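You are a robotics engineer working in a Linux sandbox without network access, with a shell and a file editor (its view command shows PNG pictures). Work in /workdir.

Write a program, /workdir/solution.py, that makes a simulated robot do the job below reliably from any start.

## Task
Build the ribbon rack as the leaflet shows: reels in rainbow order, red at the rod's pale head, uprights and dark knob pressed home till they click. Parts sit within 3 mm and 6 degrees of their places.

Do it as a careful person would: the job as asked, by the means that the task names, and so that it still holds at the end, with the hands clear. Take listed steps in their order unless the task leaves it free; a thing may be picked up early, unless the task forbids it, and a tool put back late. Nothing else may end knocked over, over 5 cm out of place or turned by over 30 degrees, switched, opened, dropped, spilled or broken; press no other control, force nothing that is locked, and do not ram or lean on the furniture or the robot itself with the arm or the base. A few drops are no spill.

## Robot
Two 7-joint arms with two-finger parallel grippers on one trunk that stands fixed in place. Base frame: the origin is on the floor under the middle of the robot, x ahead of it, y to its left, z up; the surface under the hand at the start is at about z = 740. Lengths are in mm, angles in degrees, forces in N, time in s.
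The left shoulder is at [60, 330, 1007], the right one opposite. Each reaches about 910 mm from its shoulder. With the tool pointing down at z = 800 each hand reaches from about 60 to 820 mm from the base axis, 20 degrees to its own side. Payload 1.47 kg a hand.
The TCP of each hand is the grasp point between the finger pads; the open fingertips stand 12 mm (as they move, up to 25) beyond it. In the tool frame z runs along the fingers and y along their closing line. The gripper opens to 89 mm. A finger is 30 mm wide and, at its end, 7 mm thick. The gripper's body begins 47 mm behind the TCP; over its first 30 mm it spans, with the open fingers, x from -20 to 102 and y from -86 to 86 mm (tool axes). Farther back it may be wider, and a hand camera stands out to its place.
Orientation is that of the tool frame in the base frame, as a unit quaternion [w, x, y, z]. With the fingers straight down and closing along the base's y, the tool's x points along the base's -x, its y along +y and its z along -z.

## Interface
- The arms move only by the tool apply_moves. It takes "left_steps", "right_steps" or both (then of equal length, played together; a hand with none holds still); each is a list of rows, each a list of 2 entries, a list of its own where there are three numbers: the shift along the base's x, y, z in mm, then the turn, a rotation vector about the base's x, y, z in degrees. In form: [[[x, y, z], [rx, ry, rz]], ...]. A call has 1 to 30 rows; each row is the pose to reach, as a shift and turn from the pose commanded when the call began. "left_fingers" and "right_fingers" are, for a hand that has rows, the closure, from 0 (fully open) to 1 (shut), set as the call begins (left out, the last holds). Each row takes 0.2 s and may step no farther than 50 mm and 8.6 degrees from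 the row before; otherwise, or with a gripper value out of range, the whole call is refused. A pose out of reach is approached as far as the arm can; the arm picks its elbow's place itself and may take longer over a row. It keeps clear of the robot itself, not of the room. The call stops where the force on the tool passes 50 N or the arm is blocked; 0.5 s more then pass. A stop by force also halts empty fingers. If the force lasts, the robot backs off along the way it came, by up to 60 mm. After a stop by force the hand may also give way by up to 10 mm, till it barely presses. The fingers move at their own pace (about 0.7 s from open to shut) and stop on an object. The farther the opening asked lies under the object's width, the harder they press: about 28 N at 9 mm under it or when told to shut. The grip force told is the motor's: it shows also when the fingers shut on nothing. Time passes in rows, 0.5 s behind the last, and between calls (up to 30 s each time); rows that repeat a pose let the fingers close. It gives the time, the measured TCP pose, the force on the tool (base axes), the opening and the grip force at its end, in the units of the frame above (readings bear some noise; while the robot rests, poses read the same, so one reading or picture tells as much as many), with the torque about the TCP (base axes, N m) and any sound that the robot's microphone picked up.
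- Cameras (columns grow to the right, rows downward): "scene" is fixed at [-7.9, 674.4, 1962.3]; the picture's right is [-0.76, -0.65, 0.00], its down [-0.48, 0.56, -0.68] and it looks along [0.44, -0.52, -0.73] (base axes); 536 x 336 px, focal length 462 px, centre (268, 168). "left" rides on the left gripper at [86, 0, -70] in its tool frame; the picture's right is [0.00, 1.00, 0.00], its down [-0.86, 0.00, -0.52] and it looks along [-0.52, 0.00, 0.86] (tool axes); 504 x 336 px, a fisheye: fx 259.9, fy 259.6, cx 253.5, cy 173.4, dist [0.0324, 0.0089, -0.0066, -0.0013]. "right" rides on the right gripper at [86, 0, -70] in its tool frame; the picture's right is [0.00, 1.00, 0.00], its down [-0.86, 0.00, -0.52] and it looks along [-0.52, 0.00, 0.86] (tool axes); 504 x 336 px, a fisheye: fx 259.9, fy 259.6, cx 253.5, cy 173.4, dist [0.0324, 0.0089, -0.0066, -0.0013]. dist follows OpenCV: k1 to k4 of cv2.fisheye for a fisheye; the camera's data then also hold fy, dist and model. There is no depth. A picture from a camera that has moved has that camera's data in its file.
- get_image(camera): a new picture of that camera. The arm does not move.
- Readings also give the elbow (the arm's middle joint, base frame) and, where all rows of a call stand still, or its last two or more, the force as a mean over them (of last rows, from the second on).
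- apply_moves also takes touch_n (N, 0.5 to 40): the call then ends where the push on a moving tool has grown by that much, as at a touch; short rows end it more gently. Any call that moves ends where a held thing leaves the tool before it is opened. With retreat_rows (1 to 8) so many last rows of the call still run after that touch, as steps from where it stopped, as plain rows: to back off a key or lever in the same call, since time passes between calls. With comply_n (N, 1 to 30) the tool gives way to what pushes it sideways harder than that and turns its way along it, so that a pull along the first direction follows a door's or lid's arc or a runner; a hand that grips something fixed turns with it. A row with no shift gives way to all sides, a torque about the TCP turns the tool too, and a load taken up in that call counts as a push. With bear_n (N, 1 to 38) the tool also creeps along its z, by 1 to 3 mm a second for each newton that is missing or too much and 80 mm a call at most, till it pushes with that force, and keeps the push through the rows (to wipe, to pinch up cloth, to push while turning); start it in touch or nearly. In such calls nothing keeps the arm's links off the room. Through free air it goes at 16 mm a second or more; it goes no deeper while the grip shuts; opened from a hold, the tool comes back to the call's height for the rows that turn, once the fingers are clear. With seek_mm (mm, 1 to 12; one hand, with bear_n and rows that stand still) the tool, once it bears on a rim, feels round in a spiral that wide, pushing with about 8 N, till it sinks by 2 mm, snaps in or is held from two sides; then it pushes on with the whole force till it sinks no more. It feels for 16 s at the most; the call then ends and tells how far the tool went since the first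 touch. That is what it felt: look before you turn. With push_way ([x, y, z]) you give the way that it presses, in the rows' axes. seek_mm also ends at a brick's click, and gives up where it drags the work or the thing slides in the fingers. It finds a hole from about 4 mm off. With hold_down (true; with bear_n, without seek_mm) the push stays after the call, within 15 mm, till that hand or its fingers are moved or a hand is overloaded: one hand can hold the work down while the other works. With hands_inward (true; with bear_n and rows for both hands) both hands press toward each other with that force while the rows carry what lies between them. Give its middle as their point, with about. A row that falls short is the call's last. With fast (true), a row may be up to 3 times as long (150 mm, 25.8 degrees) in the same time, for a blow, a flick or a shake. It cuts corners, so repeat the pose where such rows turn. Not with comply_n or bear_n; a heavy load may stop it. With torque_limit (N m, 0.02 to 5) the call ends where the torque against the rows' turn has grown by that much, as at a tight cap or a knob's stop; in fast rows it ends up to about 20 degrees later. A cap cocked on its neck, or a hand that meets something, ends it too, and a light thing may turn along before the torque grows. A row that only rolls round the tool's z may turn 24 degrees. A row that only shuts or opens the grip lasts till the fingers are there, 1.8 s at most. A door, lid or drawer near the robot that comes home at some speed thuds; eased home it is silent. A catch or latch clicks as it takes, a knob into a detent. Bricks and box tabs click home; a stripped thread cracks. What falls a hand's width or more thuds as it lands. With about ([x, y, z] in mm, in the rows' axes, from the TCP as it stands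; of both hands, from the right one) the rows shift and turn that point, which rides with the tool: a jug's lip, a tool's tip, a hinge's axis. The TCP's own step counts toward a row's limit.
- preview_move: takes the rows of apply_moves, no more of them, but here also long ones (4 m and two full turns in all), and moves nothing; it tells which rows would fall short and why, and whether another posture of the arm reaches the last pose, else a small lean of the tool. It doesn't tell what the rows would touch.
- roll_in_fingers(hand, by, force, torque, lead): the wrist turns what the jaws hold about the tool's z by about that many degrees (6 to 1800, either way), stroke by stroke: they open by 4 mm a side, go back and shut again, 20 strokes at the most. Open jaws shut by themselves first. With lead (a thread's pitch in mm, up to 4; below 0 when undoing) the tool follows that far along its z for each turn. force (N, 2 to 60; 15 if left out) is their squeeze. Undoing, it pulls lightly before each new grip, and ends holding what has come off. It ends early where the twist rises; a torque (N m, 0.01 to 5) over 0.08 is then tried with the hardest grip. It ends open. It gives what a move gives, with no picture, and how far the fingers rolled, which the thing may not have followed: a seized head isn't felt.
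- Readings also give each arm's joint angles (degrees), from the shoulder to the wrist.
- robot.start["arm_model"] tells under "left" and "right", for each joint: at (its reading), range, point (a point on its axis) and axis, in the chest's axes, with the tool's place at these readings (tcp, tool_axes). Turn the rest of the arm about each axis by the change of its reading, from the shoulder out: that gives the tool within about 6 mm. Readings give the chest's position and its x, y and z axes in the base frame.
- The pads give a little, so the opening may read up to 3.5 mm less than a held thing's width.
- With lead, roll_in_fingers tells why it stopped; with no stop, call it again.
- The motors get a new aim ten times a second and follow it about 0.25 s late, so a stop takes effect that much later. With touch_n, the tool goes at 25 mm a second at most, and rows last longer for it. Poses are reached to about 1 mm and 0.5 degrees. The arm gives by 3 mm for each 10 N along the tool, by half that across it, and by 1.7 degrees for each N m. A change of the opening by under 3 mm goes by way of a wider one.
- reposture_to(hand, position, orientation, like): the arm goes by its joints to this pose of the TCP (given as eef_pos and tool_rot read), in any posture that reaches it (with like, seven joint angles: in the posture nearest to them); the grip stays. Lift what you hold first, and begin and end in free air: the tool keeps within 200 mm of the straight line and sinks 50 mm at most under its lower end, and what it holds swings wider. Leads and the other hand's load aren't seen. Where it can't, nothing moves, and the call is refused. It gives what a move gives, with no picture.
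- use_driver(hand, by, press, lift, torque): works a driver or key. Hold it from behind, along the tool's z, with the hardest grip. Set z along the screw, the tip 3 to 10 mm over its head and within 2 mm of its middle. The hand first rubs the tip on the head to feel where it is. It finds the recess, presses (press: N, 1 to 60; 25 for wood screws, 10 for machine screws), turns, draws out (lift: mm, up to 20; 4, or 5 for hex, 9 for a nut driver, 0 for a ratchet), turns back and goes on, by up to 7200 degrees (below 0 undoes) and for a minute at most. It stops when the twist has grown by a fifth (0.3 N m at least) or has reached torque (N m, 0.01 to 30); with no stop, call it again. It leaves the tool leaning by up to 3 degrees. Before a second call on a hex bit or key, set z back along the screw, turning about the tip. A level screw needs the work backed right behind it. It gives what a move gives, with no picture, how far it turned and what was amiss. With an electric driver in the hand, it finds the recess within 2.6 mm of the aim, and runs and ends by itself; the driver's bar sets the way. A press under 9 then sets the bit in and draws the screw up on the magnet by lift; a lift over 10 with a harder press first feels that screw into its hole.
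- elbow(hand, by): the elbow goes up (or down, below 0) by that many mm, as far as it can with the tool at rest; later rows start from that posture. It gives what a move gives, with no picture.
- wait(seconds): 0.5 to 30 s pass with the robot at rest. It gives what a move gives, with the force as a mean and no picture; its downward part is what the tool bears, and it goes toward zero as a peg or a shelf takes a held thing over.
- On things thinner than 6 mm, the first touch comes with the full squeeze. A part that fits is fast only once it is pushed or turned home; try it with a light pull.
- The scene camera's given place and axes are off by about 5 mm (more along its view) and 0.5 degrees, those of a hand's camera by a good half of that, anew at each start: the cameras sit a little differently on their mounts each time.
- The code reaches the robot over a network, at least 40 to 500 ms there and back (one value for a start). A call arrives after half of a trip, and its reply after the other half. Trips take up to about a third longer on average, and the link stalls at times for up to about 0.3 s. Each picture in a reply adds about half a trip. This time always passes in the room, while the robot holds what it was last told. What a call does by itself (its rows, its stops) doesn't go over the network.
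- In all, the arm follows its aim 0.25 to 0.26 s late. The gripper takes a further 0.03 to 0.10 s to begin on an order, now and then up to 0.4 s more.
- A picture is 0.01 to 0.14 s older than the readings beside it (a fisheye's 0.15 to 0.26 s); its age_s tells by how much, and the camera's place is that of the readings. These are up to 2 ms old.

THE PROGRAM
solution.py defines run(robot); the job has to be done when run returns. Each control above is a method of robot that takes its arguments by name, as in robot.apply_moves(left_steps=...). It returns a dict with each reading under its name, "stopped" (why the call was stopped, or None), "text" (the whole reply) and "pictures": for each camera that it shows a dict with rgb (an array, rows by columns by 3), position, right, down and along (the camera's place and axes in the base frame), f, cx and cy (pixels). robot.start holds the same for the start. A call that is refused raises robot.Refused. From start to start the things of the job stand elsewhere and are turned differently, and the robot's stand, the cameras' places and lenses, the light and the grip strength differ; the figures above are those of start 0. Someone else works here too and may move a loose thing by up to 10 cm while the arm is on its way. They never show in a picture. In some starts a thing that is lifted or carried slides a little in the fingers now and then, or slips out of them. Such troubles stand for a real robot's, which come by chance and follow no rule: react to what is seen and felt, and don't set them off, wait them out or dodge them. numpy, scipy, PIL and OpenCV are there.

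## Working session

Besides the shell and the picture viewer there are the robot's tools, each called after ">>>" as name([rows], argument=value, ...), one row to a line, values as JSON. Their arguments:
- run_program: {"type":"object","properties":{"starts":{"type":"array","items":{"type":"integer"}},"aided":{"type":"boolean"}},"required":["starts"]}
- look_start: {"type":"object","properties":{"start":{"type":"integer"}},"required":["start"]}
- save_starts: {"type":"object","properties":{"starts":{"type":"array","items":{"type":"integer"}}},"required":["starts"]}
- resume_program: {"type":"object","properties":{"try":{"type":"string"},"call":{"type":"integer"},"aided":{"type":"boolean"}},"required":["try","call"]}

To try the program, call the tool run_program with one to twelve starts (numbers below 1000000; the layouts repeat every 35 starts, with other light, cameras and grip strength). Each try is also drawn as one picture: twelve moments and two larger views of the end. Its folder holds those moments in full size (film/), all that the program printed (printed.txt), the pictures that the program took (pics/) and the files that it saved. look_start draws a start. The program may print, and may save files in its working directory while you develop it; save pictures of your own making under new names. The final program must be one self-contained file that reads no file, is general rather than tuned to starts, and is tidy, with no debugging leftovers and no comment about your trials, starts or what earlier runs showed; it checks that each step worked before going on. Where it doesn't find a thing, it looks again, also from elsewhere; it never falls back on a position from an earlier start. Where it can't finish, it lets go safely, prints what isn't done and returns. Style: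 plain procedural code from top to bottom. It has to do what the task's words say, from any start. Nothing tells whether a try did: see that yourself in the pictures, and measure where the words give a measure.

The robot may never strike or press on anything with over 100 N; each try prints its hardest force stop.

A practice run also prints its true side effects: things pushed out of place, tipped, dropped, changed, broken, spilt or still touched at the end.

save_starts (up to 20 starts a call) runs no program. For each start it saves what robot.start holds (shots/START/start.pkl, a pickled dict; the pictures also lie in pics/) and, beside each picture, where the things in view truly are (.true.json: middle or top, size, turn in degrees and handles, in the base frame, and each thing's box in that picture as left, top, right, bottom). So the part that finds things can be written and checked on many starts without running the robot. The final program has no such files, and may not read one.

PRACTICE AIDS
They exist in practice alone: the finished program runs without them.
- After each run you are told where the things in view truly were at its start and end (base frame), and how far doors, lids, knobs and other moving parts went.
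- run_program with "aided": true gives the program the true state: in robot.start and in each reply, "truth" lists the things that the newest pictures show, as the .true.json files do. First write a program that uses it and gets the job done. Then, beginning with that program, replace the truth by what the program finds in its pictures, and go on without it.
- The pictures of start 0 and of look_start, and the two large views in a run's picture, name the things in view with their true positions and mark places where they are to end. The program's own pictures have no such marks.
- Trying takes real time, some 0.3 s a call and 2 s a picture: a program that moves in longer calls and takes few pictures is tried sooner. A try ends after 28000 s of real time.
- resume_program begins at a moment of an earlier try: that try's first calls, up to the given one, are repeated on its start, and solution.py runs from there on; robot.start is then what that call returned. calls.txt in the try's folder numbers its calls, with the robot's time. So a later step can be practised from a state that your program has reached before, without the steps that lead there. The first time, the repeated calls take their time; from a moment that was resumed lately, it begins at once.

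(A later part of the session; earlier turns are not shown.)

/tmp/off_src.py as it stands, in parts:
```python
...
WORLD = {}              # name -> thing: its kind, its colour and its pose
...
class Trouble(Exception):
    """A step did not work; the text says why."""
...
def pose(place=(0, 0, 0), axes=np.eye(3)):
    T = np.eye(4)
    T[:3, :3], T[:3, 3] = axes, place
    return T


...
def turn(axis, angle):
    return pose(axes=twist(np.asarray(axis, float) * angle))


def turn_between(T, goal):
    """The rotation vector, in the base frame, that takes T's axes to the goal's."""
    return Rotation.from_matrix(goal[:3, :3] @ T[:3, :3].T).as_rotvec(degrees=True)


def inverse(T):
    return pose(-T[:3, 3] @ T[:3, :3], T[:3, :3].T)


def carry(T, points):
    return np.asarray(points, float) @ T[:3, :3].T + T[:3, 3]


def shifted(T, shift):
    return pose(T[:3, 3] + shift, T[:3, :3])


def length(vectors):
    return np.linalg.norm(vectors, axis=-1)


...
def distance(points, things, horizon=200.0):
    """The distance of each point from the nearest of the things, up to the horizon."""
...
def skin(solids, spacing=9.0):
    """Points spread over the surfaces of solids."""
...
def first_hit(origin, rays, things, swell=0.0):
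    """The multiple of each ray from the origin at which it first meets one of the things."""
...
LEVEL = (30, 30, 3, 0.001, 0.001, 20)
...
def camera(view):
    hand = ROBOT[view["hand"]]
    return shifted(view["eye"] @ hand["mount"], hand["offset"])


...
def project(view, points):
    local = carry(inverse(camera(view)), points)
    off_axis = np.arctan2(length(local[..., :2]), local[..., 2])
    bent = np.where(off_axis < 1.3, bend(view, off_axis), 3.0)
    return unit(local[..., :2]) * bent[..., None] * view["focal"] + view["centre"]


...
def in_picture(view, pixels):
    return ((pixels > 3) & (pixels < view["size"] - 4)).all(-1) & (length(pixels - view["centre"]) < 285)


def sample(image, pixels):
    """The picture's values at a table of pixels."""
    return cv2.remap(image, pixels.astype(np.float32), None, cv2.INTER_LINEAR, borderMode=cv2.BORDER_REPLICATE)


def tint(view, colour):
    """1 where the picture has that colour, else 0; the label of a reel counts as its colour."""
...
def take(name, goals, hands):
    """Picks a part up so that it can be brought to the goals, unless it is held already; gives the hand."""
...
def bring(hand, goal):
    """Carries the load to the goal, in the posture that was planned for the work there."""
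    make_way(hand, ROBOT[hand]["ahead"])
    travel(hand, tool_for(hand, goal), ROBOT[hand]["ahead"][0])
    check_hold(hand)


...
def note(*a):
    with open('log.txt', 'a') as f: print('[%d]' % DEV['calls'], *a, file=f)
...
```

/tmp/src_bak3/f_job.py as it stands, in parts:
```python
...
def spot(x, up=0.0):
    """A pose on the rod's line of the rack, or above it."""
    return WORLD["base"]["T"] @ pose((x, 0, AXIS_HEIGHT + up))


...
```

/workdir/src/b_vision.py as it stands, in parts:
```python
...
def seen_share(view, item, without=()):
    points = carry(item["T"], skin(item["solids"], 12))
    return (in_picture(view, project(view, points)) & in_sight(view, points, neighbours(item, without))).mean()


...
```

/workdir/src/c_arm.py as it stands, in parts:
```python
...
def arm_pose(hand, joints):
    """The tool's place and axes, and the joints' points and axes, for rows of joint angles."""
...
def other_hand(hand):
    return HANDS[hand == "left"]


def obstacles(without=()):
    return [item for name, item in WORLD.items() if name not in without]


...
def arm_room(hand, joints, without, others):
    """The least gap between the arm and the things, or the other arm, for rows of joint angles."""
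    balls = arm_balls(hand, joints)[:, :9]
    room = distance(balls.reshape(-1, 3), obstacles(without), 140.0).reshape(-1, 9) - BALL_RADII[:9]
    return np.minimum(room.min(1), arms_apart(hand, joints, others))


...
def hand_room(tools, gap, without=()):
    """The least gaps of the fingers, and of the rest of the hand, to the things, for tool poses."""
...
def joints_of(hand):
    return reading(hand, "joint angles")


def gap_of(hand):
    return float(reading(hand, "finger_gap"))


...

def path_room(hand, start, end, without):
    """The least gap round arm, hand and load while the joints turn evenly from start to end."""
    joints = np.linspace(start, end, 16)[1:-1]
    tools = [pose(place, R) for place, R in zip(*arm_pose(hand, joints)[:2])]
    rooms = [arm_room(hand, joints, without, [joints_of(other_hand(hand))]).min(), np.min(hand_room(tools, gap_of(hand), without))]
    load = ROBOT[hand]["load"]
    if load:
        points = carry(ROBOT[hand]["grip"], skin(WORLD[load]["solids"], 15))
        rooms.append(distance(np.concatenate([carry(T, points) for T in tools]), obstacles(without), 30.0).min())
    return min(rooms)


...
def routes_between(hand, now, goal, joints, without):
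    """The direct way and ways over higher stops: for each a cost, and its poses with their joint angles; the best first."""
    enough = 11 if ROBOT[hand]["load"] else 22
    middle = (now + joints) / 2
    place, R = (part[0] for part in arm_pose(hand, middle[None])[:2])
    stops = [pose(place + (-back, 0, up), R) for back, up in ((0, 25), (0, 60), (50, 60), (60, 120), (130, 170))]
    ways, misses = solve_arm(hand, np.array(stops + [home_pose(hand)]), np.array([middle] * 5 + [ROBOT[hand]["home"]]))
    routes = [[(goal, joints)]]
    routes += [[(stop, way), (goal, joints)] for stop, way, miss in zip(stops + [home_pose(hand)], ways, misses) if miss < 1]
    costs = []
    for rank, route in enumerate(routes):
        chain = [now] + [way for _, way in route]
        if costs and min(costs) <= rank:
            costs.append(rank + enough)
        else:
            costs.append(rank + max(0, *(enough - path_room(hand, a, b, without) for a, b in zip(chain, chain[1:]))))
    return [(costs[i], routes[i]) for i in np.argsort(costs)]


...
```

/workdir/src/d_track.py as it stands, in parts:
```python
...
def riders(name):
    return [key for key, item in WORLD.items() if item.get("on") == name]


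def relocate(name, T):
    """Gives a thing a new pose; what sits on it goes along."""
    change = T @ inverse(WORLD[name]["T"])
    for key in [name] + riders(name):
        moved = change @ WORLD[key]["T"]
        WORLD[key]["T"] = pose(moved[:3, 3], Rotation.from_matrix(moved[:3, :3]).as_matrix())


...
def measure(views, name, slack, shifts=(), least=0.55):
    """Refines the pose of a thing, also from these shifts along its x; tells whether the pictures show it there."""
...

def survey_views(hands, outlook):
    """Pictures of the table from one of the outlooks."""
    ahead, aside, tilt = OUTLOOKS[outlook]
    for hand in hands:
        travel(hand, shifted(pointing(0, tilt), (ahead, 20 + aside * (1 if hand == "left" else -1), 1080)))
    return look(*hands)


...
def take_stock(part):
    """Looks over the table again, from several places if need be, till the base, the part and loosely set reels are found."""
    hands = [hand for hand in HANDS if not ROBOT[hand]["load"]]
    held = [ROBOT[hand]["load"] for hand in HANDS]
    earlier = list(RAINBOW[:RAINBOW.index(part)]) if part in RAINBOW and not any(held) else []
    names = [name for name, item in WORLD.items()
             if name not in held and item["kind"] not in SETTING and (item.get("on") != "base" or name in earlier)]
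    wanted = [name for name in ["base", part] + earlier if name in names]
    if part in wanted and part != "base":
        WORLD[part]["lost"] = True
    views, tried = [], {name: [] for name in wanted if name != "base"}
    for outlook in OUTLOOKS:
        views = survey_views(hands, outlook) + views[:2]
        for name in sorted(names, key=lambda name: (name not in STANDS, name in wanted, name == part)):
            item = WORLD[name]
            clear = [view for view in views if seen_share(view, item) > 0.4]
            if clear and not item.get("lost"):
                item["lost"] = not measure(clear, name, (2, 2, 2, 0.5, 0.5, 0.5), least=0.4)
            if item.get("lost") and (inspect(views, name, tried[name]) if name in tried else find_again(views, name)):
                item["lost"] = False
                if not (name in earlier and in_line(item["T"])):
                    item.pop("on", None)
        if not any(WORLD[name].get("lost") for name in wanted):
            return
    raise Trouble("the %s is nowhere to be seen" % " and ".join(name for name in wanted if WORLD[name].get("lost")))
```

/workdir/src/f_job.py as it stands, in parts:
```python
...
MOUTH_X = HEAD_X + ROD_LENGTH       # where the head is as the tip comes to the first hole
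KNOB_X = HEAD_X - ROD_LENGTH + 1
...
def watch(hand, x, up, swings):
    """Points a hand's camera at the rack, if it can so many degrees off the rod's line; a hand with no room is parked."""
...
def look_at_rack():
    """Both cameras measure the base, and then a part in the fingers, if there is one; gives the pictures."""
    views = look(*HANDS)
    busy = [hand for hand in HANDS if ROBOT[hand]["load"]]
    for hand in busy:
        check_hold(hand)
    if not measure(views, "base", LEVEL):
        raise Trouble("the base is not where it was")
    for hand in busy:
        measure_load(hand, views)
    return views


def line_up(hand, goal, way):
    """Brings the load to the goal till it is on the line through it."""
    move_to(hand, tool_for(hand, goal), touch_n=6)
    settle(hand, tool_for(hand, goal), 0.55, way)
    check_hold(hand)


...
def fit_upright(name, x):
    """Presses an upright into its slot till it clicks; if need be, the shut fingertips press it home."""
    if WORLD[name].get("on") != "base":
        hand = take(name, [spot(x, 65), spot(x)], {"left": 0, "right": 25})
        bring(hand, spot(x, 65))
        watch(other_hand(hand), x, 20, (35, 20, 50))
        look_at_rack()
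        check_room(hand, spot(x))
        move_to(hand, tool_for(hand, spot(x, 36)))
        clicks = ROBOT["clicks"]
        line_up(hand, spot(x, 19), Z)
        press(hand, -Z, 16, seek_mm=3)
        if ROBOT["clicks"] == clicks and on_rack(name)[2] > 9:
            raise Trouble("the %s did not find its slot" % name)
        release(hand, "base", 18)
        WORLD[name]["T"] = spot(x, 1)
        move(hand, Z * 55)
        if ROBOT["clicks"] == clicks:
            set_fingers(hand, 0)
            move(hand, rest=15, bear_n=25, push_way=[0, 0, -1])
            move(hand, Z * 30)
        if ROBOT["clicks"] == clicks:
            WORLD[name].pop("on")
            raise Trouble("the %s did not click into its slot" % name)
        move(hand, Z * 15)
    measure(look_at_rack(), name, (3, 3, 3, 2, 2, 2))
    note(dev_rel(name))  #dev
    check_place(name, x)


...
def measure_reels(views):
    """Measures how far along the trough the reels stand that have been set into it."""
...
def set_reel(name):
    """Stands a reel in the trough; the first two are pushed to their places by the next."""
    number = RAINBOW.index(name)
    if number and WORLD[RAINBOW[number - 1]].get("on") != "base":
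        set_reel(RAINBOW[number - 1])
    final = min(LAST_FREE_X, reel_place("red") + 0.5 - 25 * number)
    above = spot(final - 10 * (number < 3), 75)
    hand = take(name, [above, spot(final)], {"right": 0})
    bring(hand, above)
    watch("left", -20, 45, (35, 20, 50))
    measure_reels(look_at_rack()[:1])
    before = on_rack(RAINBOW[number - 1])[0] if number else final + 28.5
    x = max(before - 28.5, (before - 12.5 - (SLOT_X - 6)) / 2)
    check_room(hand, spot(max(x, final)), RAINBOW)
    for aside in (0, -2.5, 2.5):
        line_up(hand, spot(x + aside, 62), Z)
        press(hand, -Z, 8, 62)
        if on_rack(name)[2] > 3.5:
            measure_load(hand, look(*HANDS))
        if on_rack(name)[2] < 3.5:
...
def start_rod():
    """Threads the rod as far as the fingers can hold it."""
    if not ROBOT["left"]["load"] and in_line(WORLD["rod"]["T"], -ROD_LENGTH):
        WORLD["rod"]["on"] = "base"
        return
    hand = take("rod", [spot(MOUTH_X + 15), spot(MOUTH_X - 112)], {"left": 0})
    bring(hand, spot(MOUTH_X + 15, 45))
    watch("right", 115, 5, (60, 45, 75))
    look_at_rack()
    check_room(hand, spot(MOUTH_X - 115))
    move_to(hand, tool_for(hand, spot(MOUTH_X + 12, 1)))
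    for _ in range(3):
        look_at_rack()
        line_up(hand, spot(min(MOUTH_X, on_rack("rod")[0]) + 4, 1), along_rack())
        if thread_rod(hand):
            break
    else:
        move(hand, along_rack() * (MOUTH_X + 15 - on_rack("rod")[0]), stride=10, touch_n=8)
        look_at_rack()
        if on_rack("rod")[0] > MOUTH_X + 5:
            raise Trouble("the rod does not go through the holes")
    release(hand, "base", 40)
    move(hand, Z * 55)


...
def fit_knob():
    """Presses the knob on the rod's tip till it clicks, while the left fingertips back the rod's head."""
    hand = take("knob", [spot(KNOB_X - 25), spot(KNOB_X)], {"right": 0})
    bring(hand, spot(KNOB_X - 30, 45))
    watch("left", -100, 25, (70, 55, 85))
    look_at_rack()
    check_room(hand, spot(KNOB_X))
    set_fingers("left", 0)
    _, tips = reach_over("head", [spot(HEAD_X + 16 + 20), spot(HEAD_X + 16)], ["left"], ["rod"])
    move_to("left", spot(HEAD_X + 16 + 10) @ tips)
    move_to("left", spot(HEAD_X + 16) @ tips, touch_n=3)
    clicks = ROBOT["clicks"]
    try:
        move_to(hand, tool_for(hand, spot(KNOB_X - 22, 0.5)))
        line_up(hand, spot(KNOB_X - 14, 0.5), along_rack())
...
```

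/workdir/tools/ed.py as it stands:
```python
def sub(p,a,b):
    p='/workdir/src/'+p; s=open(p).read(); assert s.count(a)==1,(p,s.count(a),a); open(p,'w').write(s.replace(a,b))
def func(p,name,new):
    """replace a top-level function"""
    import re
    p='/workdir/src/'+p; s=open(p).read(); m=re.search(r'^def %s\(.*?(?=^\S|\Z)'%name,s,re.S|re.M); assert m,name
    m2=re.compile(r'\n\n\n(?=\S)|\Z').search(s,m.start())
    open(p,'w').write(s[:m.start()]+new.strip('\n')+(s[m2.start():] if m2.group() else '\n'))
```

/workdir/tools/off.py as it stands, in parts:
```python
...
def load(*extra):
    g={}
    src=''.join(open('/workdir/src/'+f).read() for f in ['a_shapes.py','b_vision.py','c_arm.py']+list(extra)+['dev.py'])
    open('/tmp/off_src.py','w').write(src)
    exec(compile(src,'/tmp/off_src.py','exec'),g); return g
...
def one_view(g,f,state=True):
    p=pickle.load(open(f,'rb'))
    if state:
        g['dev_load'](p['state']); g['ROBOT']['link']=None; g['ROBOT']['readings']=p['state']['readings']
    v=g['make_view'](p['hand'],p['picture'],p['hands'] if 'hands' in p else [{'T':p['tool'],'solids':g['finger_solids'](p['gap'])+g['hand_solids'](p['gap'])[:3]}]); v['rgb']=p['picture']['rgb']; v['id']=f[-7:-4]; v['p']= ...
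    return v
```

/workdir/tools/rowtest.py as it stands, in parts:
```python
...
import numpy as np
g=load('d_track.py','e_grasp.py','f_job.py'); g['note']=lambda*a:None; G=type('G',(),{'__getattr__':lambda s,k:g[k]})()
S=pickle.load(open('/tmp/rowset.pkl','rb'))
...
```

```bash
cd /workdir; sed -n 150,272p src/a_shapes.py
```

```text
def depth(solid, points):
    """The distance of points from a solid; below 0 inside it."""
    beyond = points @ solid["planes"][:, :3].T - solid["planes"][:, 3]
    if solid["radius"]:
        beyond = np.c_[beyond, length(points[:, 1:]) - solid["radius"]]
    return length(np.maximum(beyond, 0)) + np.minimum(beyond.max(1), 0)


def bounds(solids):
    boxes = np.array([solid["box"] for solid in solids])
    return boxes[:, :, 0].min(0), boxes[:, :, 1].max(0)


def distance(points, things, horizon=200.0):
    """The distance of each point from the nearest of the things, up to the horizon."""
    nearest = np.full(len(points), horizon)
    for item in things:
        local = carry(inverse(item["T"]), points)
        low, high = bounds(item["solids"])
        near = np.flatnonzero(((local > low - horizon) & (local < high + horizon)).all(1))
        for solid in item["solids"] if len(near) else ():
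            nearest[near] = np.minimum(nearest[near], depth(solid, local[near]))
    return nearest


def skin(solids, spacing=9.0):
    """Points spread over the surfaces of solids."""
    found = []
    for solid in solids:
        lines = [np.linspace(a, b, 2 + int((b - a) / spacing)) for a, b in solid["box"]]
        points = np.stack(np.meshgrid(*lines), -1).reshape(-1, 3)
        if solid["radius"]:
            points[:, 1:] *= np.minimum(1, solid["radius"] / (length(points[:, 1:]) + 1e-9))[:, None]
        for plane in solid["planes"][6:]:
            points -= np.outer(np.maximum(points @ plane[:3] - plane[3], 0), plane[:3])
        found.append(points[np.abs(depth(solid, points)) < 0.5])
    return np.concatenate(found)


def first_hit(origin, rays, things, swell=0.0):
    """The multiple of each ray from the origin at which it first meets one of the things."""
    first = np.full(len(rays), np.inf)
    for item in things:
        start, ways = carry(inverse(item["T"]), origin), rays @ item["T"][:3, :3]
        for solid in item["solids"]:
            normals, offsets = solid["planes"][:, :3], solid["planes"][:, 3]
            rate = ways @ normals.T + 1e-12
            at = (offsets + swell - normals @ start) / rate
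            enter, leave = np.where(rate < 0, at, 0).max(1), np.where(rate > 0, at, np.inf).min(1)
            if solid["radius"]:
                a, b = (ways[:, 1:] ** 2).sum(1) + 1e-12, ways[:, 1:] @ start[1:]
                root = np.sqrt(np.maximum(b * b - a * (start[1:] @ start[1:] - (solid["radius"] + swell) ** 2), 0))
                enter, leave = np.maximum(enter, (-b - root) / a), np.minimum(leave, (-b + root) / a)
            first = np.where((enter < leave) & (leave > 0), np.minimum(first, enter), first)
    return first


# ---------------------------------------------------------------- edges, as points with tangents

def line(a, b, spacing=4.0):
    a, b = np.array(a, float), np.array(b, float)
    count = max(2, int(length(b - a) / spacing))
    return np.c_[a + np.outer((np.arange(count) + 0.5) / count, b - a), np.tile(unit(b - a), (count, 1))]


def circle(x, radius, span=360, spacing=3.5):
    count = max(8, int(radius * np.radians(span) / spacing))
    angles = np.radians(span) * (np.arange(count) + 0.5) / count
    cos, sin = np.cos(angles), np.sin(angles)
    return np.c_[0 * cos + x, radius * cos, radius * sin, 0 * cos, -sin, cos]


def flanks(eye, x, radius, spacing=2.5):
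    """The two lines along which a drum turns away from the eye."""
    away = max(length(eye[1:]), radius + 1e-6)
    toward = np.r_[0, eye[1:]] / away
    side = np.cross(X, toward) * radius * np.sqrt(1 - (radius / away) ** 2)
    return [line(X * x[0] + rim, X * x[1] + rim, spacing) for rim in toward * radius ** 2 / away + np.outer((-1, 1), side)]


def frame(x, y, z, spacing=4.0):
    corners = [(x[0], y[0], z), (x[1], y[0], z), (x[1], y[1], z), (x[0], y[1], z)]
    return [line(corners[i - 1], corners[i], spacing) for i in range(4)]


def edges(kind, eye):
    """The edges of a part that a camera at eye, in the part's frame, may see."""
    both = [(s, t) for s in (-1, 1) for t in (-1, 1)]
    if kind == "board":
        found = frame((-360, 360), (-160, 160), 0, 12)
    elif kind == "holder":
        found = frame((-55, 55), (-32, 32), 0) + frame((-55, 55), (-32, 32), 18)
    elif kind == "cradle":
        found = frame((-65, 65), (-18, 18), 0)
        found += sum((frame((53 * s, 65 * s), (6 * t, 18 * t), 27) for s, t in both), [])
    elif kind == "base":
        found = frame((-115, 115), (-45, 45), 0, 8) + frame((-115, 115), (-45, 45), PLATE_TOP)
        for s in (-1, 1):
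            found += frame((78.7 * s, 91.3 * s), (-15.3, 15.3), PLATE_TOP, 3)
            found += [line((-78, 22 * s, z), (78, 22 * s, z), 10) for z in (PLATE_TOP, 38.8)]
        for s, t in both:
            found += [line((78 * s, 0, 26.9), (78 * s, 22 * t, 38.8)), line((115 * s, 45 * t, 0), (115 * s, 45 * t, PLATE_TOP))]
    elif kind == "upright":
        found = [circle(6 * s, 21, 180, 2.5) for s in (-1, 1)] + [rim for rim in flanks(eye, (-6, 6), 21, 1.5) if rim[0, 2] > 0]
        for s, t in both:
            outline = [(21, 0), (21, -39), (15, -39), (15, -54), (0, -54)]
            found += [line((6 * s, a[0] * t, a[1]), (6 * s, b[0] * t, b[1]), 2.5) for a, b in zip(outline, outline[1:])]
            found.append(line((0, 21 * t, -39), (6 * s, 21 * t, -39), 1.5))
            found.append(line((0, 15 * t, -54), (6 * s, 15 * t, -54), 1.5))
    elif kind == "reel":
        side = np.sign(eye[0])
        found = [circle(12.5 * side, 28), circle(12.5 * side, 15.15), circle(-12.5 * side, 28)]
        found += flanks(eye, (-10, 10), 26)
    elif kind == "rod":
        found = flanks(eye, (-182, -2), 5, 4) + flanks(eye, (2.5, 12.5), 15, 1.5) + flanks(eye, (-192.5, -185), 3, 1)
        found += [circle(0, 13), circle(16, 13), circle(-184.5, 4.3, spacing=1.5), circle(-ROD_LENGTH, 1.8, spacing=0.8)]
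    else:
        found = [circle(-9, 12, spacing=2), circle(-6, 15, spacing=2), circle(9, 14.9, spacing=2), circle(9, 3.4, spacing=1)]
        found += flanks(eye, (-5.5, 8.5), 15, 2)
    return np.concatenate(found)
```

```bash
cd /workdir; export OMP_NUM_THREADS=1 OPENBLAS_NUM_THREADS=1; python3 - <<'EOF'
import sys; sys.path.insert(0,'tools')
from ed import *
sub('d_track.py','''def survey_views(''','''def rack_by_colour(views):
    """The pose of the base, round the last known one, at which the pictures best show the colours of all that it carries."""
    best, parts, marks = WORLD["base"]["T"], [WORLD[name] for name in ["base"] + riders("base")], []
    for view in views:
        eye = camera(view)[:3, 3]
        for part in parts:
            points = carry(part["T"], skin(part["solids"], 14))
            points = points[first_hit(eye, points - eye, parts, -0.2) > 1]
            marks += [(view, part["colour"], carry(inverse(best), points))] if len(points) else []
    for steps in (np.arange(-120, 121, 12), np.arange(-12, 13, 3)):
        shifts, options = np.stack(np.meshgrid(steps, steps, 0), -1).reshape(-1, 3), []
        for angle in steps / 2:
            T, scores = best @ turn(Z, angle), np.zeros(len(shifts))
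            for view, colour, points in marks:
                pixels = project(view, carry(T, points) + shifts[:, None])
                scores += (sample(tint(view, colour), pixels) * in_picture(view, pixels)).sum(1)
            options.append((scores.max(), shifted(T, shifts[scores.argmax()])))
        best = max(options, key=lambda option: option[0])[1]
    return best


def measure_rack(views):
    """Measures the base, and follows it if it has been pushed aside; tells whether the pictures show it."""
    known = WORLD["base"]["T"]
    if measure(views, "base", LEVEL, least=0.7):
        return True
    relocate("base", rack_by_colour(views))
    note('by colour', (inverse(known) @ WORLD["base"]["T"])[:3, 3], turn_between(known, WORLD["base"]["T"]))  #dev
    for _ in range(2):
        if measure(views, "base", LEVEL, (-6, 6), 0.4) and measure(views, "base", LEVEL, least=0.64):
            return True
    relocate("base", known)
    return measure(views, "base", LEVEL)


def survey_views(''')
EOF
cat > tools/racktest.py <<'EOF'
import sys; sys.path.insert(0,'/workdir/tools')
from off import *
import numpy as np,re
os.chdir('/tmp')
g=load('d_track.py','e_grasp.py','f_job.py')
notes=[]
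g['note']=lambda *a: notes.append(' '.join(map(str,a)))
W=g['WORLD']; rng=np.random.default_rng(int(sys.argv[2]) if len(sys.argv)>2 else 0)
def pair(d,n):
    b=one_view(g,'%s/v%03d.pkl'%(d,n)); a=one_view(g,'%s/v%03d.pkl'%(d,n-1),False); return [a,b]
if sys.argv[1]=='real':
    for d,n in (('035_start136',314),('035_start136',303),('035_start138',361),('035_start145',314),('035_start137',275),('035_start137',282),('030_start74',74),('021_start68',379),('016_start2',86)):
        try: vs=pair('/workdir/runs/'+d,n)
        except Exception as e: print(d,e); continue
        notes.clear(); t=time.process_time(); ok=g['measure_rack'](vs)
        print(d,n,ok,g['dev_pose'](W['base']['T']),'%.1fs'%(time.process_time()-t)); [print('    ',x) for x in notes]
    sys.exit()
cases=[]
for d in sorted(glob.glob('/workdir/runs/03[45]_*')):
    for l in open(d+'/log.txt'):
        m=re.match(r'\[(\d+)\] fit base q (\S+)',l)
        if m and float(m[2])>0.62 and os.path.exists('%s/v%03d.pkl'%(d,int(m[1])-1)): cases.append((d,int(m[1]),float(m[2])))
print(len(cases),'q percentiles',np.percentile([c[2] for c in cases],[1,5,10,25,50]))
bad=0
for k in rng.permutation(len(cases))[:int(sys.argv[1])]:
    d,n,q=cases[k]; vs=pair(d,n)
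    if not g['measure'](vs,'base',g['LEVEL']): continue
    true=W['base']['T']; far=rng.choice([10,20,50,100]); a=rng.uniform(0,6.28)
    sh=far*np.array([np.cos(a),np.sin(a),0]); ang=rng.uniform(-1,1)*far/3
    if far<=20 and rng.random()<.6: sh=true[:3,0]*rng.uniform(5,far+2)*rng.choice([-1,1]); ang=0
    g['relocate']('base',g['shifted'](true@g['turn'](g['Z'],ang),sh))
    notes.clear(); ok=g['measure_rack'](vs); T=g['inverse'](true)@W['base']['T']
    err=np.linalg.norm(T[:2,3]); rot=np.linalg.norm(g['turn_between'](true,W['base']['T']))
    flag='' if ok and err<1.5 and rot<0.6 else 'BAD'; bad+=bool(flag)
    if flag or '-v' in sys.argv: print(d[-12:],n,'riders',len(g['riders']('base')),'q',q,'shift',sh.round(),round(ang),'->',ok,T[:3,3].round(1),round(rot,1),flag,flush=True)
    if flag: [print('    ',x) for x in notes]
print('bad',bad)
EOF
python3 tools/racktest.py real; timeout 500 python3 tools/racktest.py 90
```

```text
035_start136 314 True [719.2  36.4 748.9] x[0.023, 1.0, -0.0] z[-0.004, 0.0, 1.0] 3.2s
     fit base q 0.49 1 by [-0.31  0.09  0.32] [ 0.   -0.   -0.07]
     by colour [-17.92  -3.46  -0.02] [-0.01  0.    1.5 ]
     fit base q 0.79 3 by [-3.42  4.55 -0.8 ] [ 0.01 -0.   -1.36]
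     fit base q 0.84 1 by [ 0.01 -0.07 -0.16] [-0.  0.  0.]
035_start136 303 True [719.6  49.9 749.9] x[0.026, 1.0, -0.0] z[-0.004, 0.0, 1.0] 0.2s
     fit base q 0.78 1 by [-0.51 -0.56  1.74] [ 0.  -0.  -0.1]
035_start138 361 True [645.4  62.4 749.3] x[0.022, 1.0, -0.0] z[0.0, 0.0, 1.0] 3.5s
     fit base q 0.47 1 by [-1.31  1.39  1.35] [ 0.  -0.  -1.5]
     by colour [ 6.   -0.03  0.  ] [-0.  -0.  -1.5]
     fit base q 0.77 3 by [-0.8   6.12  0.54] [-0.   -0.    0.01]
     fit base q 0.77 1 by [ 0.01 -0.04 -0.06] [-0.   -0.   -0.01]
035_start145 314 True [664.6  91.1 748.8] x[-0.176, 0.984, -0.0] z[-0.0, 0.0, 1.0] 2.6s
     fit base q 0.20 1 by [ 5.51 -5.8   0.96] [-0.   -0.   -2.53]
     by colour [-12.07 -20.96  -0.  ] [-0.  0.  9.]
     fit base q 0.83 1 by [-0.05  5.63  0.12] [0.   0.   0.92]
     fit base q 0.82 1 by [ 0.01  0.03 -0.06] [-0.    0.    0.01]
035_start137 275 True [663.3  39.8 749.1] x[-0.005, 1.0, -0.0] z[0.0, 0.0, 1.0] 2.9s
     fit base q 0.61 1 by [ 0.01 -5.15 -1.34] [-0.   -0.    0.09]
     by colour [-15.01  -2.93  -0.  ] [0.  0.  1.5]
     fit base q 0.83 1 by [-3.19  3.66 -0.39] [-0.  -0.  -1.5]
     fit base q 0.87 1 by [0.   0.01 0.01] [-0. -0. -0.]
035_start137 282 True [663.5  39.3 748.9] x[-0.005, 1.0, -0.0] z[0.0, 0.0, 1.0] 3.2s
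     fit base q 0.61 1 by [ 0.01 -1.28  0.49] [ 0.   -0.   -0.09]
     by colour [-12.02  -2.92  -0.  ] [0.  0.  1.5]
     fit base q 0.79 3 by [-2.96  5.24  0.77] [-0.   -0.   -1.58]
     fit base q 0.84 1 by [0.   0.   0.05] [-0. -0.  0.]
030_start74 74 True [670.   17.9 749.1] x[0.271, 0.963, -0.0] z[-0.0, 0.0, 1.0] 2.0s
     fit base q 0.54 1 by [-0.61 -3.75 -0.85] [-0.   -0.   -0.32]
     by colour [-2.89 -0.79 -0.  ] [-0. -0.  0.]
     fit base q 0.83 2 by [-2.83 -8.82 -0.54] [-0.   -0.   -0.35]
     fit base q 0.84 1 by [ 0.  0. -0.] [-0. -0. -0.]
021_start68 379 False [644.6  51.  748.7] x[-0.012, 1.0, -0.002] z[0.0, 0.002, 1.0] 4.0s
     fit base q 0.41 1 by [-0.6  -1.28  5.78] [-0.   -0.   -1.13]
     by colour [71.96 -3.85  0.11] [0.  0.  1.5]
     fit base q 0.56 3 by [-2.21  6.91  2.39] [-0.   -0.   -2.59]
     fit base q 0.58 1 by [-0.67  0.15  2.83] [-0.   -0.   -0.01]
     fit base q 0.61 3 by [-0.33  3.78  1.55] [0.   0.   0.01]
     fit base q 0.62 1 by [-1.87 -2.89  7.27] [0.   0.   0.01]
     fit base q 0.41 1 by [-0.6  -1.28  5.78] [-0.   -0.   -1.13]
016_start2 86 True [680.2  76.2 748.9] x[-0.154, 0.988, -0.0] z[-0.0, 0.0, 1.0] 2.0s
     fit base q 0.33 1 by [-2.54 -4.37 -1.14] [ 0.    0.   -0.17]
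     by colour [-11.38   7.11  -0.  ] [-0.  0.  3.]
     fit base q 0.87 1 by [-0.81 -0.79  0.54] [-0.   -0.    0.41]
     fit base q 0.87 1 by [ 0.   -0.    0.01] [-0. -0. -0.]
454 q percentiles [0.72 0.75 0.76 0.79 0.84]
035_start143 117 riders 2 q 0.85 shift [-92. -39.   0.] -1 -> False [-39.   92.1  -0. ] 1.0 BAD
     fit base q 0.16 1 by [ 2.2  -4.84  0.08] [-0.   -0.    1.02]
     by colour [ 40.25 -80.39   0.  ] [0.  0.  4.5]
     fit base q 0.29 3 by [-0.34 -4.11 -0.18] [-0.    0.    2.63]
     fit base q 0.29 3 by [-0.34 -4.11 -0.18] [-0.    0.    2.63]
     fit base q 0.16 1 by [ 2.2  -4.84  0.08] [-0.   -0.    1.02]
034_start134 46 riders 0 q 0.83 shift [-19.  98.   0.] 15 -> False [83.6 54.9  0. ] 15.4 BAD
     fit base q 0.11 1 by [-0.64  1.47 -0.9 ] [0.  0.  0.8]
     by colour [-81.26 -27.87  -0.  ] [  0.   -0.  -16.5]
     fit base q 0.41 3 by [ 2.69 -0.99  8.76] [ 0.   -0.    1.26]
     fit base q 0.44 1 by [ 3.73 -0.66  4.49] [-0.   -0.   -0.09]
     fit base q 0.39 3 by [ 0.05 -0.38  1.01] [-0.  0.  0.]
     fit base q 0.11 1 by [-0.64  1.47 -0.9 ] [0.  0.  0.8]
bad 2
```

```bash
cd /workdir; export OMP_NUM_THREADS=1 OPENBLAS_NUM_THREADS=1; python3 - <<'EOF'
import sys; sys.path.insert(0,'tools')
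from ed import *
sub('d_track.py','''    for _ in range(2):
        if measure(views, "base", LEVEL, (-6, 6), 0.4) and measure(views, "base", LEVEL, least=0.64):
            return True
''','''    if measure(views, "base", LEVEL, (-6, 6, -12, 12), 0.4) and measure(views, "base", LEVEL, least=0.62):
        return True
''')
sub('d_track.py','''            clear = [view for view in views if seen_share(view, item) > 0.4]
            if clear and not item.get("lost"):
                item["lost"] = not measure(clear, name, (2, 2, 2, 0.5, 0.5, 0.5), least=0.4)
''','''            clear = [view for view in views if seen_share(view, item, riders(name)) > 0.4]
            if clear and not item.get("lost"):
                item["lost"] = not (name == "base" and measure_rack(clear) or measure(clear, name, (2, 2, 2, 0.5, 0.5, 0.5), least=0.4))
''')
sub('f_job.py','''    if not measure(views, "base", LEVEL):
        raise Trouble("the base is not where it was")''','''    if not measure_rack(views):
        raise Trouble("the base is not where it was")''')
EOF
grep -n "def seen_share" -A4 src/b_vision.py
cat > /tmp/p2.py <<'EOF'
import sys; sys.path.insert(0,'/workdir/tools')
from off import *
import numpy as np,re
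os.chdir('/tmp')
g=load('d_track.py','e_grasp.py','f_job.py')
notes=[]
g['note']=lambda *a: notes.append(' '.join(map(str,a)))
W=g['WORLD']
for d,ns in (('035_start136',(322,323)),('035_start138',(369,370)),('035_start145',(319,)),('035_start145',(338,339)),('030_start74',(80,))):
    vs=[one_view(g,'/workdir/runs/%s/v%03d.pkl'%(d,n)) for n in ns]
    print(d,ns,[round(g['seen_share'](v,W['base'],g['riders']('base')),2) for v in vs],[round(g['seen_share'](v,W['base']),2) for v in vs])
    T0=W['base']['T']
    notes.clear(); ok=g['measure_rack'](vs); print(ok,g['dev_pose'](W['base']['T'])); [print('    ',x) for x in notes]
    g['relocate']('base',g['shifted'](T0,(30,-200,0))); notes.clear(); ok=g['find_again'](vs,'base'); print('  global',ok,g['dev_pose'](W['base']['T']))
EOF
python3 /tmp/p2.py
```

```text
200:def seen_share(view, item, without=()):
201-    points = carry(item["T"], skin(item["solids"], 12))
202-    return (in_picture(view, project(view, points)) & in_sight(view, points, neighbours(item, without))).mean()
203-
204-
035_start136 (322, 323) [np.float64(1.0), np.float64(1.0)] [np.float64(0.37), np.float64(0.38)]
True [719.2  36.4 748.6] x[0.028, 1.0, -0.0] z[-0.004, 0.0, 1.0]
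     fit base q 0.74 1 by [ -0.4  -13.49  -1.22] [ 0.   -0.   -0.11]
  global True [719.1  36.5 748.6] x[0.027, 1.0, -0.0] z[-0.0, 0.0, 1.0]
035_start138 (369, 370) [np.float64(1.0), np.float64(1.0)] [np.float64(0.37), np.float64(0.37)]
True [645.3  62.2 749.4] x[0.02, 1.0, -0.0] z[0.0, 0.0, 1.0]
     fit base q 0.74 1 by [-0.84 11.87  0.59] [-0.   -0.   -1.44]
  global True [645.3  62.2 749.4] x[0.021, 1.0, 0.0] z[-0.0, -0.0, 1.0]
035_start145 (319,) [np.float64(1.0)] [np.float64(0.36)]
True [664.1  91.5 750.8] x[-0.177, 0.984, -0.0] z[-0.0, 0.0, 1.0]
     fit base q 0.25 1 by [12.86 -5.32 -0.31] [-0.    0.    4.74]
     by colour [ -9.09 -26.97  -0.  ] [-0.   0.  10.5]
     fit base q 0.70 5 by [-6.36  2.92  1.3 ] [-0.   -0.   -0.58]
     fit base q 0.70 1 by [-0.12  0.19  0.67] [ 0.   -0.    0.07]
  global True [664.2  91.5 750.3] x[-0.176, 0.984, 0.0] z[0.0, -0.0, 1.0]
035_start145 (338, 339) [np.float64(1.0), np.float64(1.0)] [np.float64(0.36), np.float64(0.38)]
True [664.4  91.5 749.1] x[-0.177, 0.984, -0.0] z[-0.0, 0.0, 1.0]
     fit base q 0.26 1 by [ 6.44 -4.25 -0.81] [ 0.    0.   -0.12]
     by colour [ -9.09 -26.97  -0.  ] [-0.  0.  9.]
     fit base q 0.75 1 by [-6.22  3.19  0.18] [-0.   -0.    0.99]
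     fit base q 0.77 1 by [ 0.01 -0.05  0.09] [-0.   -0.   -0.01]
  global True [664.5  91.6 749.1] x[-0.176, 0.984, -0.0] z[-0.0, 0.0, 1.0]
030_start74 (80,) [np.float64(0.24)] [np.float64(0.24)]
True [670.   18.4 748.6] x[0.268, 0.964, -0.0] z[-0.0, 0.0, 1.0]
     fit base q 0.78 1 by [ -2.77 -11.3   -1.  ] [ 0.   -0.   -0.16]
  global False [ 702.8 -170.3  749.6] x[0.265, 0.964, -0.0] z[-0.0, 0.0, 1.0]
```

```bash
cd /workdir; export OMP_NUM_THREADS=1 OPENBLAS_NUM_THREADS=1; python3 - <<'EOF'
import sys; sys.path.insert(0,'tools')
from ed import *
func('c_arm.py','path_room','''def path_lack(hand, chain, without):
    """How much room arm, hand and load lack while the joints turn evenly from each posture of a chain to the next."""
    joints = np.concatenate([np.linspace(start, end, 16)[1:] for start, end in zip(chain, chain[1:])])[:-1]
    places, axes = arm_pose(hand, joints)[:2]
    tools = [pose(place, R) for place, R in zip(places, axes)]
    room = min(arm_room(hand, joints, without, [joints_of(other_hand(hand))]).min(), np.min(hand_room(tools, gap_of(hand), without)))
    load = ROBOT[hand]["load"]
    if not load:
        return max(0, 22 - room)
    points = carry(ROBOT[hand]["grip"], skin(WORLD[load]["solids"], 15))
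    rooms = distance(np.concatenate([carry(T, points) for T in tools]), obstacles(without), 45.0).reshape(len(tools), -1).min(1)
    away = np.minimum(length(places - places[0]), length(places - places[-1]))
    wanted = np.minimum(45, 11 + away / 2)      # more on the way, for the load may slide in the fingers
    return max(0, 11 - room, 11 - rooms.min()) + max(0, (wanted - rooms).max()) / 4
''')
sub('c_arm.py','''    enough = 11 if ROBOT[hand]["load"] else 22
''','')
sub('c_arm.py','''        chain = [now] + [way for _, way in route]
        if costs and min(costs) <= rank:
            costs.append(rank + enough)
        else:
            costs.append(rank + max(0, *(enough - path_room(hand, a, b, without) for a, b in zip(chain, chain[1:]))))
''','''        beaten = costs and min(costs) <= rank
        costs.append(rank + (22 if beaten else path_lack(hand, [now] + [way for _, way in route], without)))
    ROBOT[hand]["load"] and note('routes', ROBOT[hand]["load"], np.array(costs).round(1).tolist())  #dev
''')
sub('f_job.py','''def line_up(''','''def hover(hand, x, up, *viewpoint):
    """Brings the load above the rack and measures both, with the other hand watching; follows a rack that has been moved."""
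    for _ in range(3):
        goal = spot(x, up)
        bring(hand, goal)
        watch(other_hand(hand), *viewpoint)
        views = look_at_rack()
        if length(spot(x, up)[:3, 3] - goal[:3, 3]) < 15:
            break
    return views


def line_up(''')
sub('f_job.py','''        bring(hand, spot(x, 65))
        watch(other_hand(hand), x, 20, (35, 20, 50))
        look_at_rack()
''','''        hover(hand, x, 65, x, 20, (35, 20, 50))
''')
sub('f_job.py','''    above = spot(final - 10 * (number < 3), 75)
    hand = take(name, [above, spot(final)], {"right": 0})
    bring(hand, above)
    watch("left", -20, 45, (35, 20, 50))
    measure_reels(look_at_rack()[:1])
''','''    above = final - 10 * (number < 3)
    hand = take(name, [spot(above, 75), spot(final)], {"right": 0})
    measure_reels(hover(hand, above, 75, -20, 45, (35, 20, 50))[:1])
''')
sub('f_job.py','''    bring(hand, spot(MOUTH_X + 15, 45))
    watch("right", 115, 5, (60, 45, 75))
    look_at_rack()
''','''    hover(hand, MOUTH_X + 15, 45, 115, 5, (60, 45, 75))
''')
sub('f_job.py','''    bring(hand, spot(KNOB_X - 30, 45))
    watch("left", -100, 25, (70, 55, 85))
    look_at_rack()
''','''    hover(hand, KNOB_X - 30, 45, -100, 25, (70, 55, 85))
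''')
EOF
grep -n "path_room\|bring(" src/*.py; sed -n '/^def thread_rod/,/^def measure_rod/p' src/f_job.py; sed -n '/^\[35[0-9]\]/,/^\[382\]/p' runs/021_start68/log.txt | cut -c1-170 | head -50
```

```text
src/e_grasp.py:219:def bring(hand, goal):
src/f_job.py:45:        bring(hand, goal)
src/t_drop2.py:17:def bring(hand, goal):
src/t_drop2.py:22:    _bring(hand, goal)
src/t_rod.py:15:    bring(hand, spot(MOUTH_X + 15, 45))
def thread_rod(hand):
    """Pushes the rod in lightly; the hand circles a little, so that the tip finds each hole. Tells whether it went in."""
    across = WORLD["base"]["T"][:3, 1:3]
    aim = tool_for(hand, spot(MOUTH_X, 1.2))[:3, 3]
    for _ in range(6):
        far = on_rack("rod")[0] - (MOUTH_X - 112)
        if far < 5:
            return True
        angles = np.radians(60) * np.arange(int(np.clip(far / 2.5, 6, 28)))
        circling = np.r_[1.5 * np.c_[np.cos(angles), np.sin(angles)], np.zeros((2, 2))]
        play(hand, [(across @ way, np.zeros(3)) for way in circling + (aim - place_of(hand)) @ across],
             bear_n=4, push_way=(-along_rack()).tolist())
        ROBOT[hand]["aim"] = tool_of(hand)
        note('thread', dev_rel('rod'), dev_force(hand))  #dev
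        check_hold(hand)
        aim = aim + 0.3 * across @ (reading(hand, "wrist_force") @ across)
    return False


def start_rod():
    """Threads the rod as far as the fingers can hold it."""
    if not ROBOT["left"]["load"] and in_line(WORLD["rod"]["T"], -ROD_LENGTH):
        WORLD["rod"]["on"] = "base"
        return
    hand = take("rod", [spot(MOUTH_X + 15), spot(MOUTH_X - 112)], {"left": 0})
    hover(hand, MOUTH_X + 15, 45, 115, 5, (60, 45, 75))
    check_room(hand, spot(MOUTH_X - 115))
    move_to(hand, tool_for(hand, spot(MOUTH_X + 12, 1)))
    for _ in range(3):
        look_at_rack()
        line_up(hand, spot(min(MOUTH_X, on_rack("rod")[0]) + 4, 1), along_rack())
        if thread_rod(hand):
            break
    else:
        move(hand, along_rack() * (MOUTH_X + 15 - on_rack("rod")[0]), stride=10, touch_n=8)
        look_at_rack()
        if on_rack("rod")[0] > MOUTH_X + 5:
            raise Trouble("the rod does not go through the holes")
    release(hand, "base", 40)
    move(hand, Z * 55)


def measure_rod(views):
[350] fit base q 0.83 1 by [ 0.16 -0.37  0.33] [0.  0.  0.4]
[350] fit rod q 0.75 1 by [ 0.4  -1.86 -0.91] [-1.04 -0.05  0.27]
[354] fit base q 0.85 1 by [ 0.02  0.02 -0.12] [-0.   -0.   -0.08]
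[354] fit rod q 0.72 1 by [-0.35 -0.21  0.52] [0.02 0.02 0.01]
[358] DROP rod [641.3 284.7 808.7] x[-0.014, 1.0, -0.001] z[0.001, 0.001, 1.0]
[360] thread rod [233.66   0.59  60.4 ] rot[-0.  -0.1 -0. ] F[ 0.  -0.3  0.1] T[ 0.03  0.03 -0.04] gap 10.1
[361] thread rod [224.2   -0.47  60.67] rot[ 0.1 -0.3  0.1] F[0.  3.4 0.2] T[ 0.11 -0.01 -0.01] gap 10.1
[362] thread rod [217.38   0.31  60.53] rot[-0.  -0.1  0.2] F[0.2 2.1 0.8] T[ 0.09 -0.01  0.  ] gap 9.3
[363] thread rod [211.81  -0.09  60.35] rot[-0.  -0.3  0.3] F[0.5 2.6 0.3] T[0.11 0.01 0.01] gap 9.3
[364] thread rod [206.92   0.86  60.84] rot[-0.  -0.3  0.3] F[0.1 3.6 0.7] T[0.12 0.02 0.01] gap 9.3
[365] thread rod [203.06  -0.72  60.61] rot[ 0.1 -0.1  0.1] F[-0.3  3.3  0.3] T[ 0.05  0.01 -0.03] gap 9.3
[366] thread rod [199.86  -0.51  61.09] rot[ 0.1 -0.1  0.2] F[ 0.   2.8 -0.2] T[ 0.06 -0.04  0.03] gap 9.3
[367] thread rod [196.52  -0.28  61.56] rot[-0.   0.   0.2] F[-0.4  3.3  0.9] T[ 0.02 -0.01  0.01] gap 9.3
[368] TROUBLE rod the rod does not go through the holes
[374] fit holder q 0.65 1 by [-1.03  0.37 -0.06] [-0.03 -0.    0.06]
[374] fit cradle q 0.79 1 by [-0.92  0.05 -0.12] [-0.05 -0.03  0.07]
[379] fit base q 0.41 1 by [-0.6  -1.28  5.78] [-0.   -0.   -1.13]
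[379] TROUBLE rod the base is not where it was
[381]    <381 reposture_to stopped (left hand): the held thing left the tool; the commanded pose is now the measured one || 
[381] TROUBLE rod the rod left the fingers
[390] fit holder q 0.80 1 by [ 1.75  0.07 -0.31] [-0.01  0.01  0.03]
[390] fit cradle q 0.35 1 by [ 0.6  -0.91 -0.05] [0.01 0.   0.02]
[390] inspect rod [[584.0, 104.0, 746.0], [520.0, 224.0, 746.0], [553.0, 291.0, 834.0]]
[403] fit rod q 0.32 12 by [576.26 108.47 796.94] [ 40.43 -64.48  86.95]
[403] fit rod q 0.31 7 by [576.18 108.65 796.97] [ 40.77 -64.7   86.8 ]
[415] fit rod q 0.29 14 by [586.35 225.91 778.51] [ 65.43 -75.68  97.98]
[415] fit rod q 0.30 7 by [583.91 229.18 779.02] [ 68.12 -74.5   95.57]
[427] fit rod q 0.29 15 by [544.03 368.77 775.12] [-37.17  14.   102.28]
[427] fit rod q 0.33 7 by [542.55 368.83 772.95] [-35.91  13.61 104.04]
[432] fit holder q 0.82 1 by [-0.34  0.   -0.  ] [ 0.02 -0.03  0.01]
[432] fit knob q 0.73 1 by [ 0.02 -0.19  0.19] [-0.    0.01  0.  ]
[432] inspect rod [[528.0, 240.0, 746.0], [584.0, 80.0, 778.0], [553.0, 291.0, 834.0]]
[445] fit rod q 0.26 15 by [561.71 232.04 783.28] [-108.67  -43.98  -62.09]
[445] fit rod q 0.27 7 by [561.01 231.74 783.23] [-111.68  -43.67  -57.2 ]
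[457] fit rod q 0.37 12 by [612.29 -59.43 734.72] [ 85.09 -46.69 -79.95]
[457] fit rod q 0.38 7 by [612.6  -61.12 738.51] [ 84.13 -47.72 -78.86]
[469] fit rod q 0.31 15 by [565.06 245.26 855.06] [-108.2    56.48  -88.91]
[469] fit rod q 0.32 7 by [567.99 244.19 851.8 ] [-109.68   54.7   -91.53]
[474] fit holder q 0.85 1 by [-0.17 -0.06  0.07] [-0.01  0.03 -0.01]
[474] found again cradle [536.4 267.5 748.2] x[0.247, 0.969, 0.0] z[-0.0, -0.0, 1.0]
[474] fit knob q 0.70 1 by [ 0.58 -0.1   0.06] [ 0.01  0.01 -0.  ]
[474] inspect rod [[560.0, 208.0, 746.0], [544.0, 360.0, 794.0], [553.0, 291.0, 834.0]]
[487] fit rod q 0.32 14 by [594.35 234.44 760.  ] [108.83 -32.67 117.81]
[487] fit rod q 0.33 7 by [595.38 235.02 757.91] [109.02 -32.4  117.49]
[499] fit rod q 0.47 14 by [592.77 191.69 815.68] [-66.33  42.49 -66.69]
[499] fit rod q 0.47 7 by [592.82 191.77 815.85] [-66.39  42.42 -66.71]
[511] fit rod q 0.36 15 by [574.68 245.71 853.47] [-56.46  -6.72 -82.42]
[511] fit rod q 0.37 7 by [576.44 243.28 848.4 ] [-57.81  -8.54 -82.48]
[511] TROUBLE rod the rod is nowhere to be seen
[518] fit holder q 0.83 1 by [ 0.17 -0.12  0.2 ] [ 0.05 -0.03 -0.11]
```

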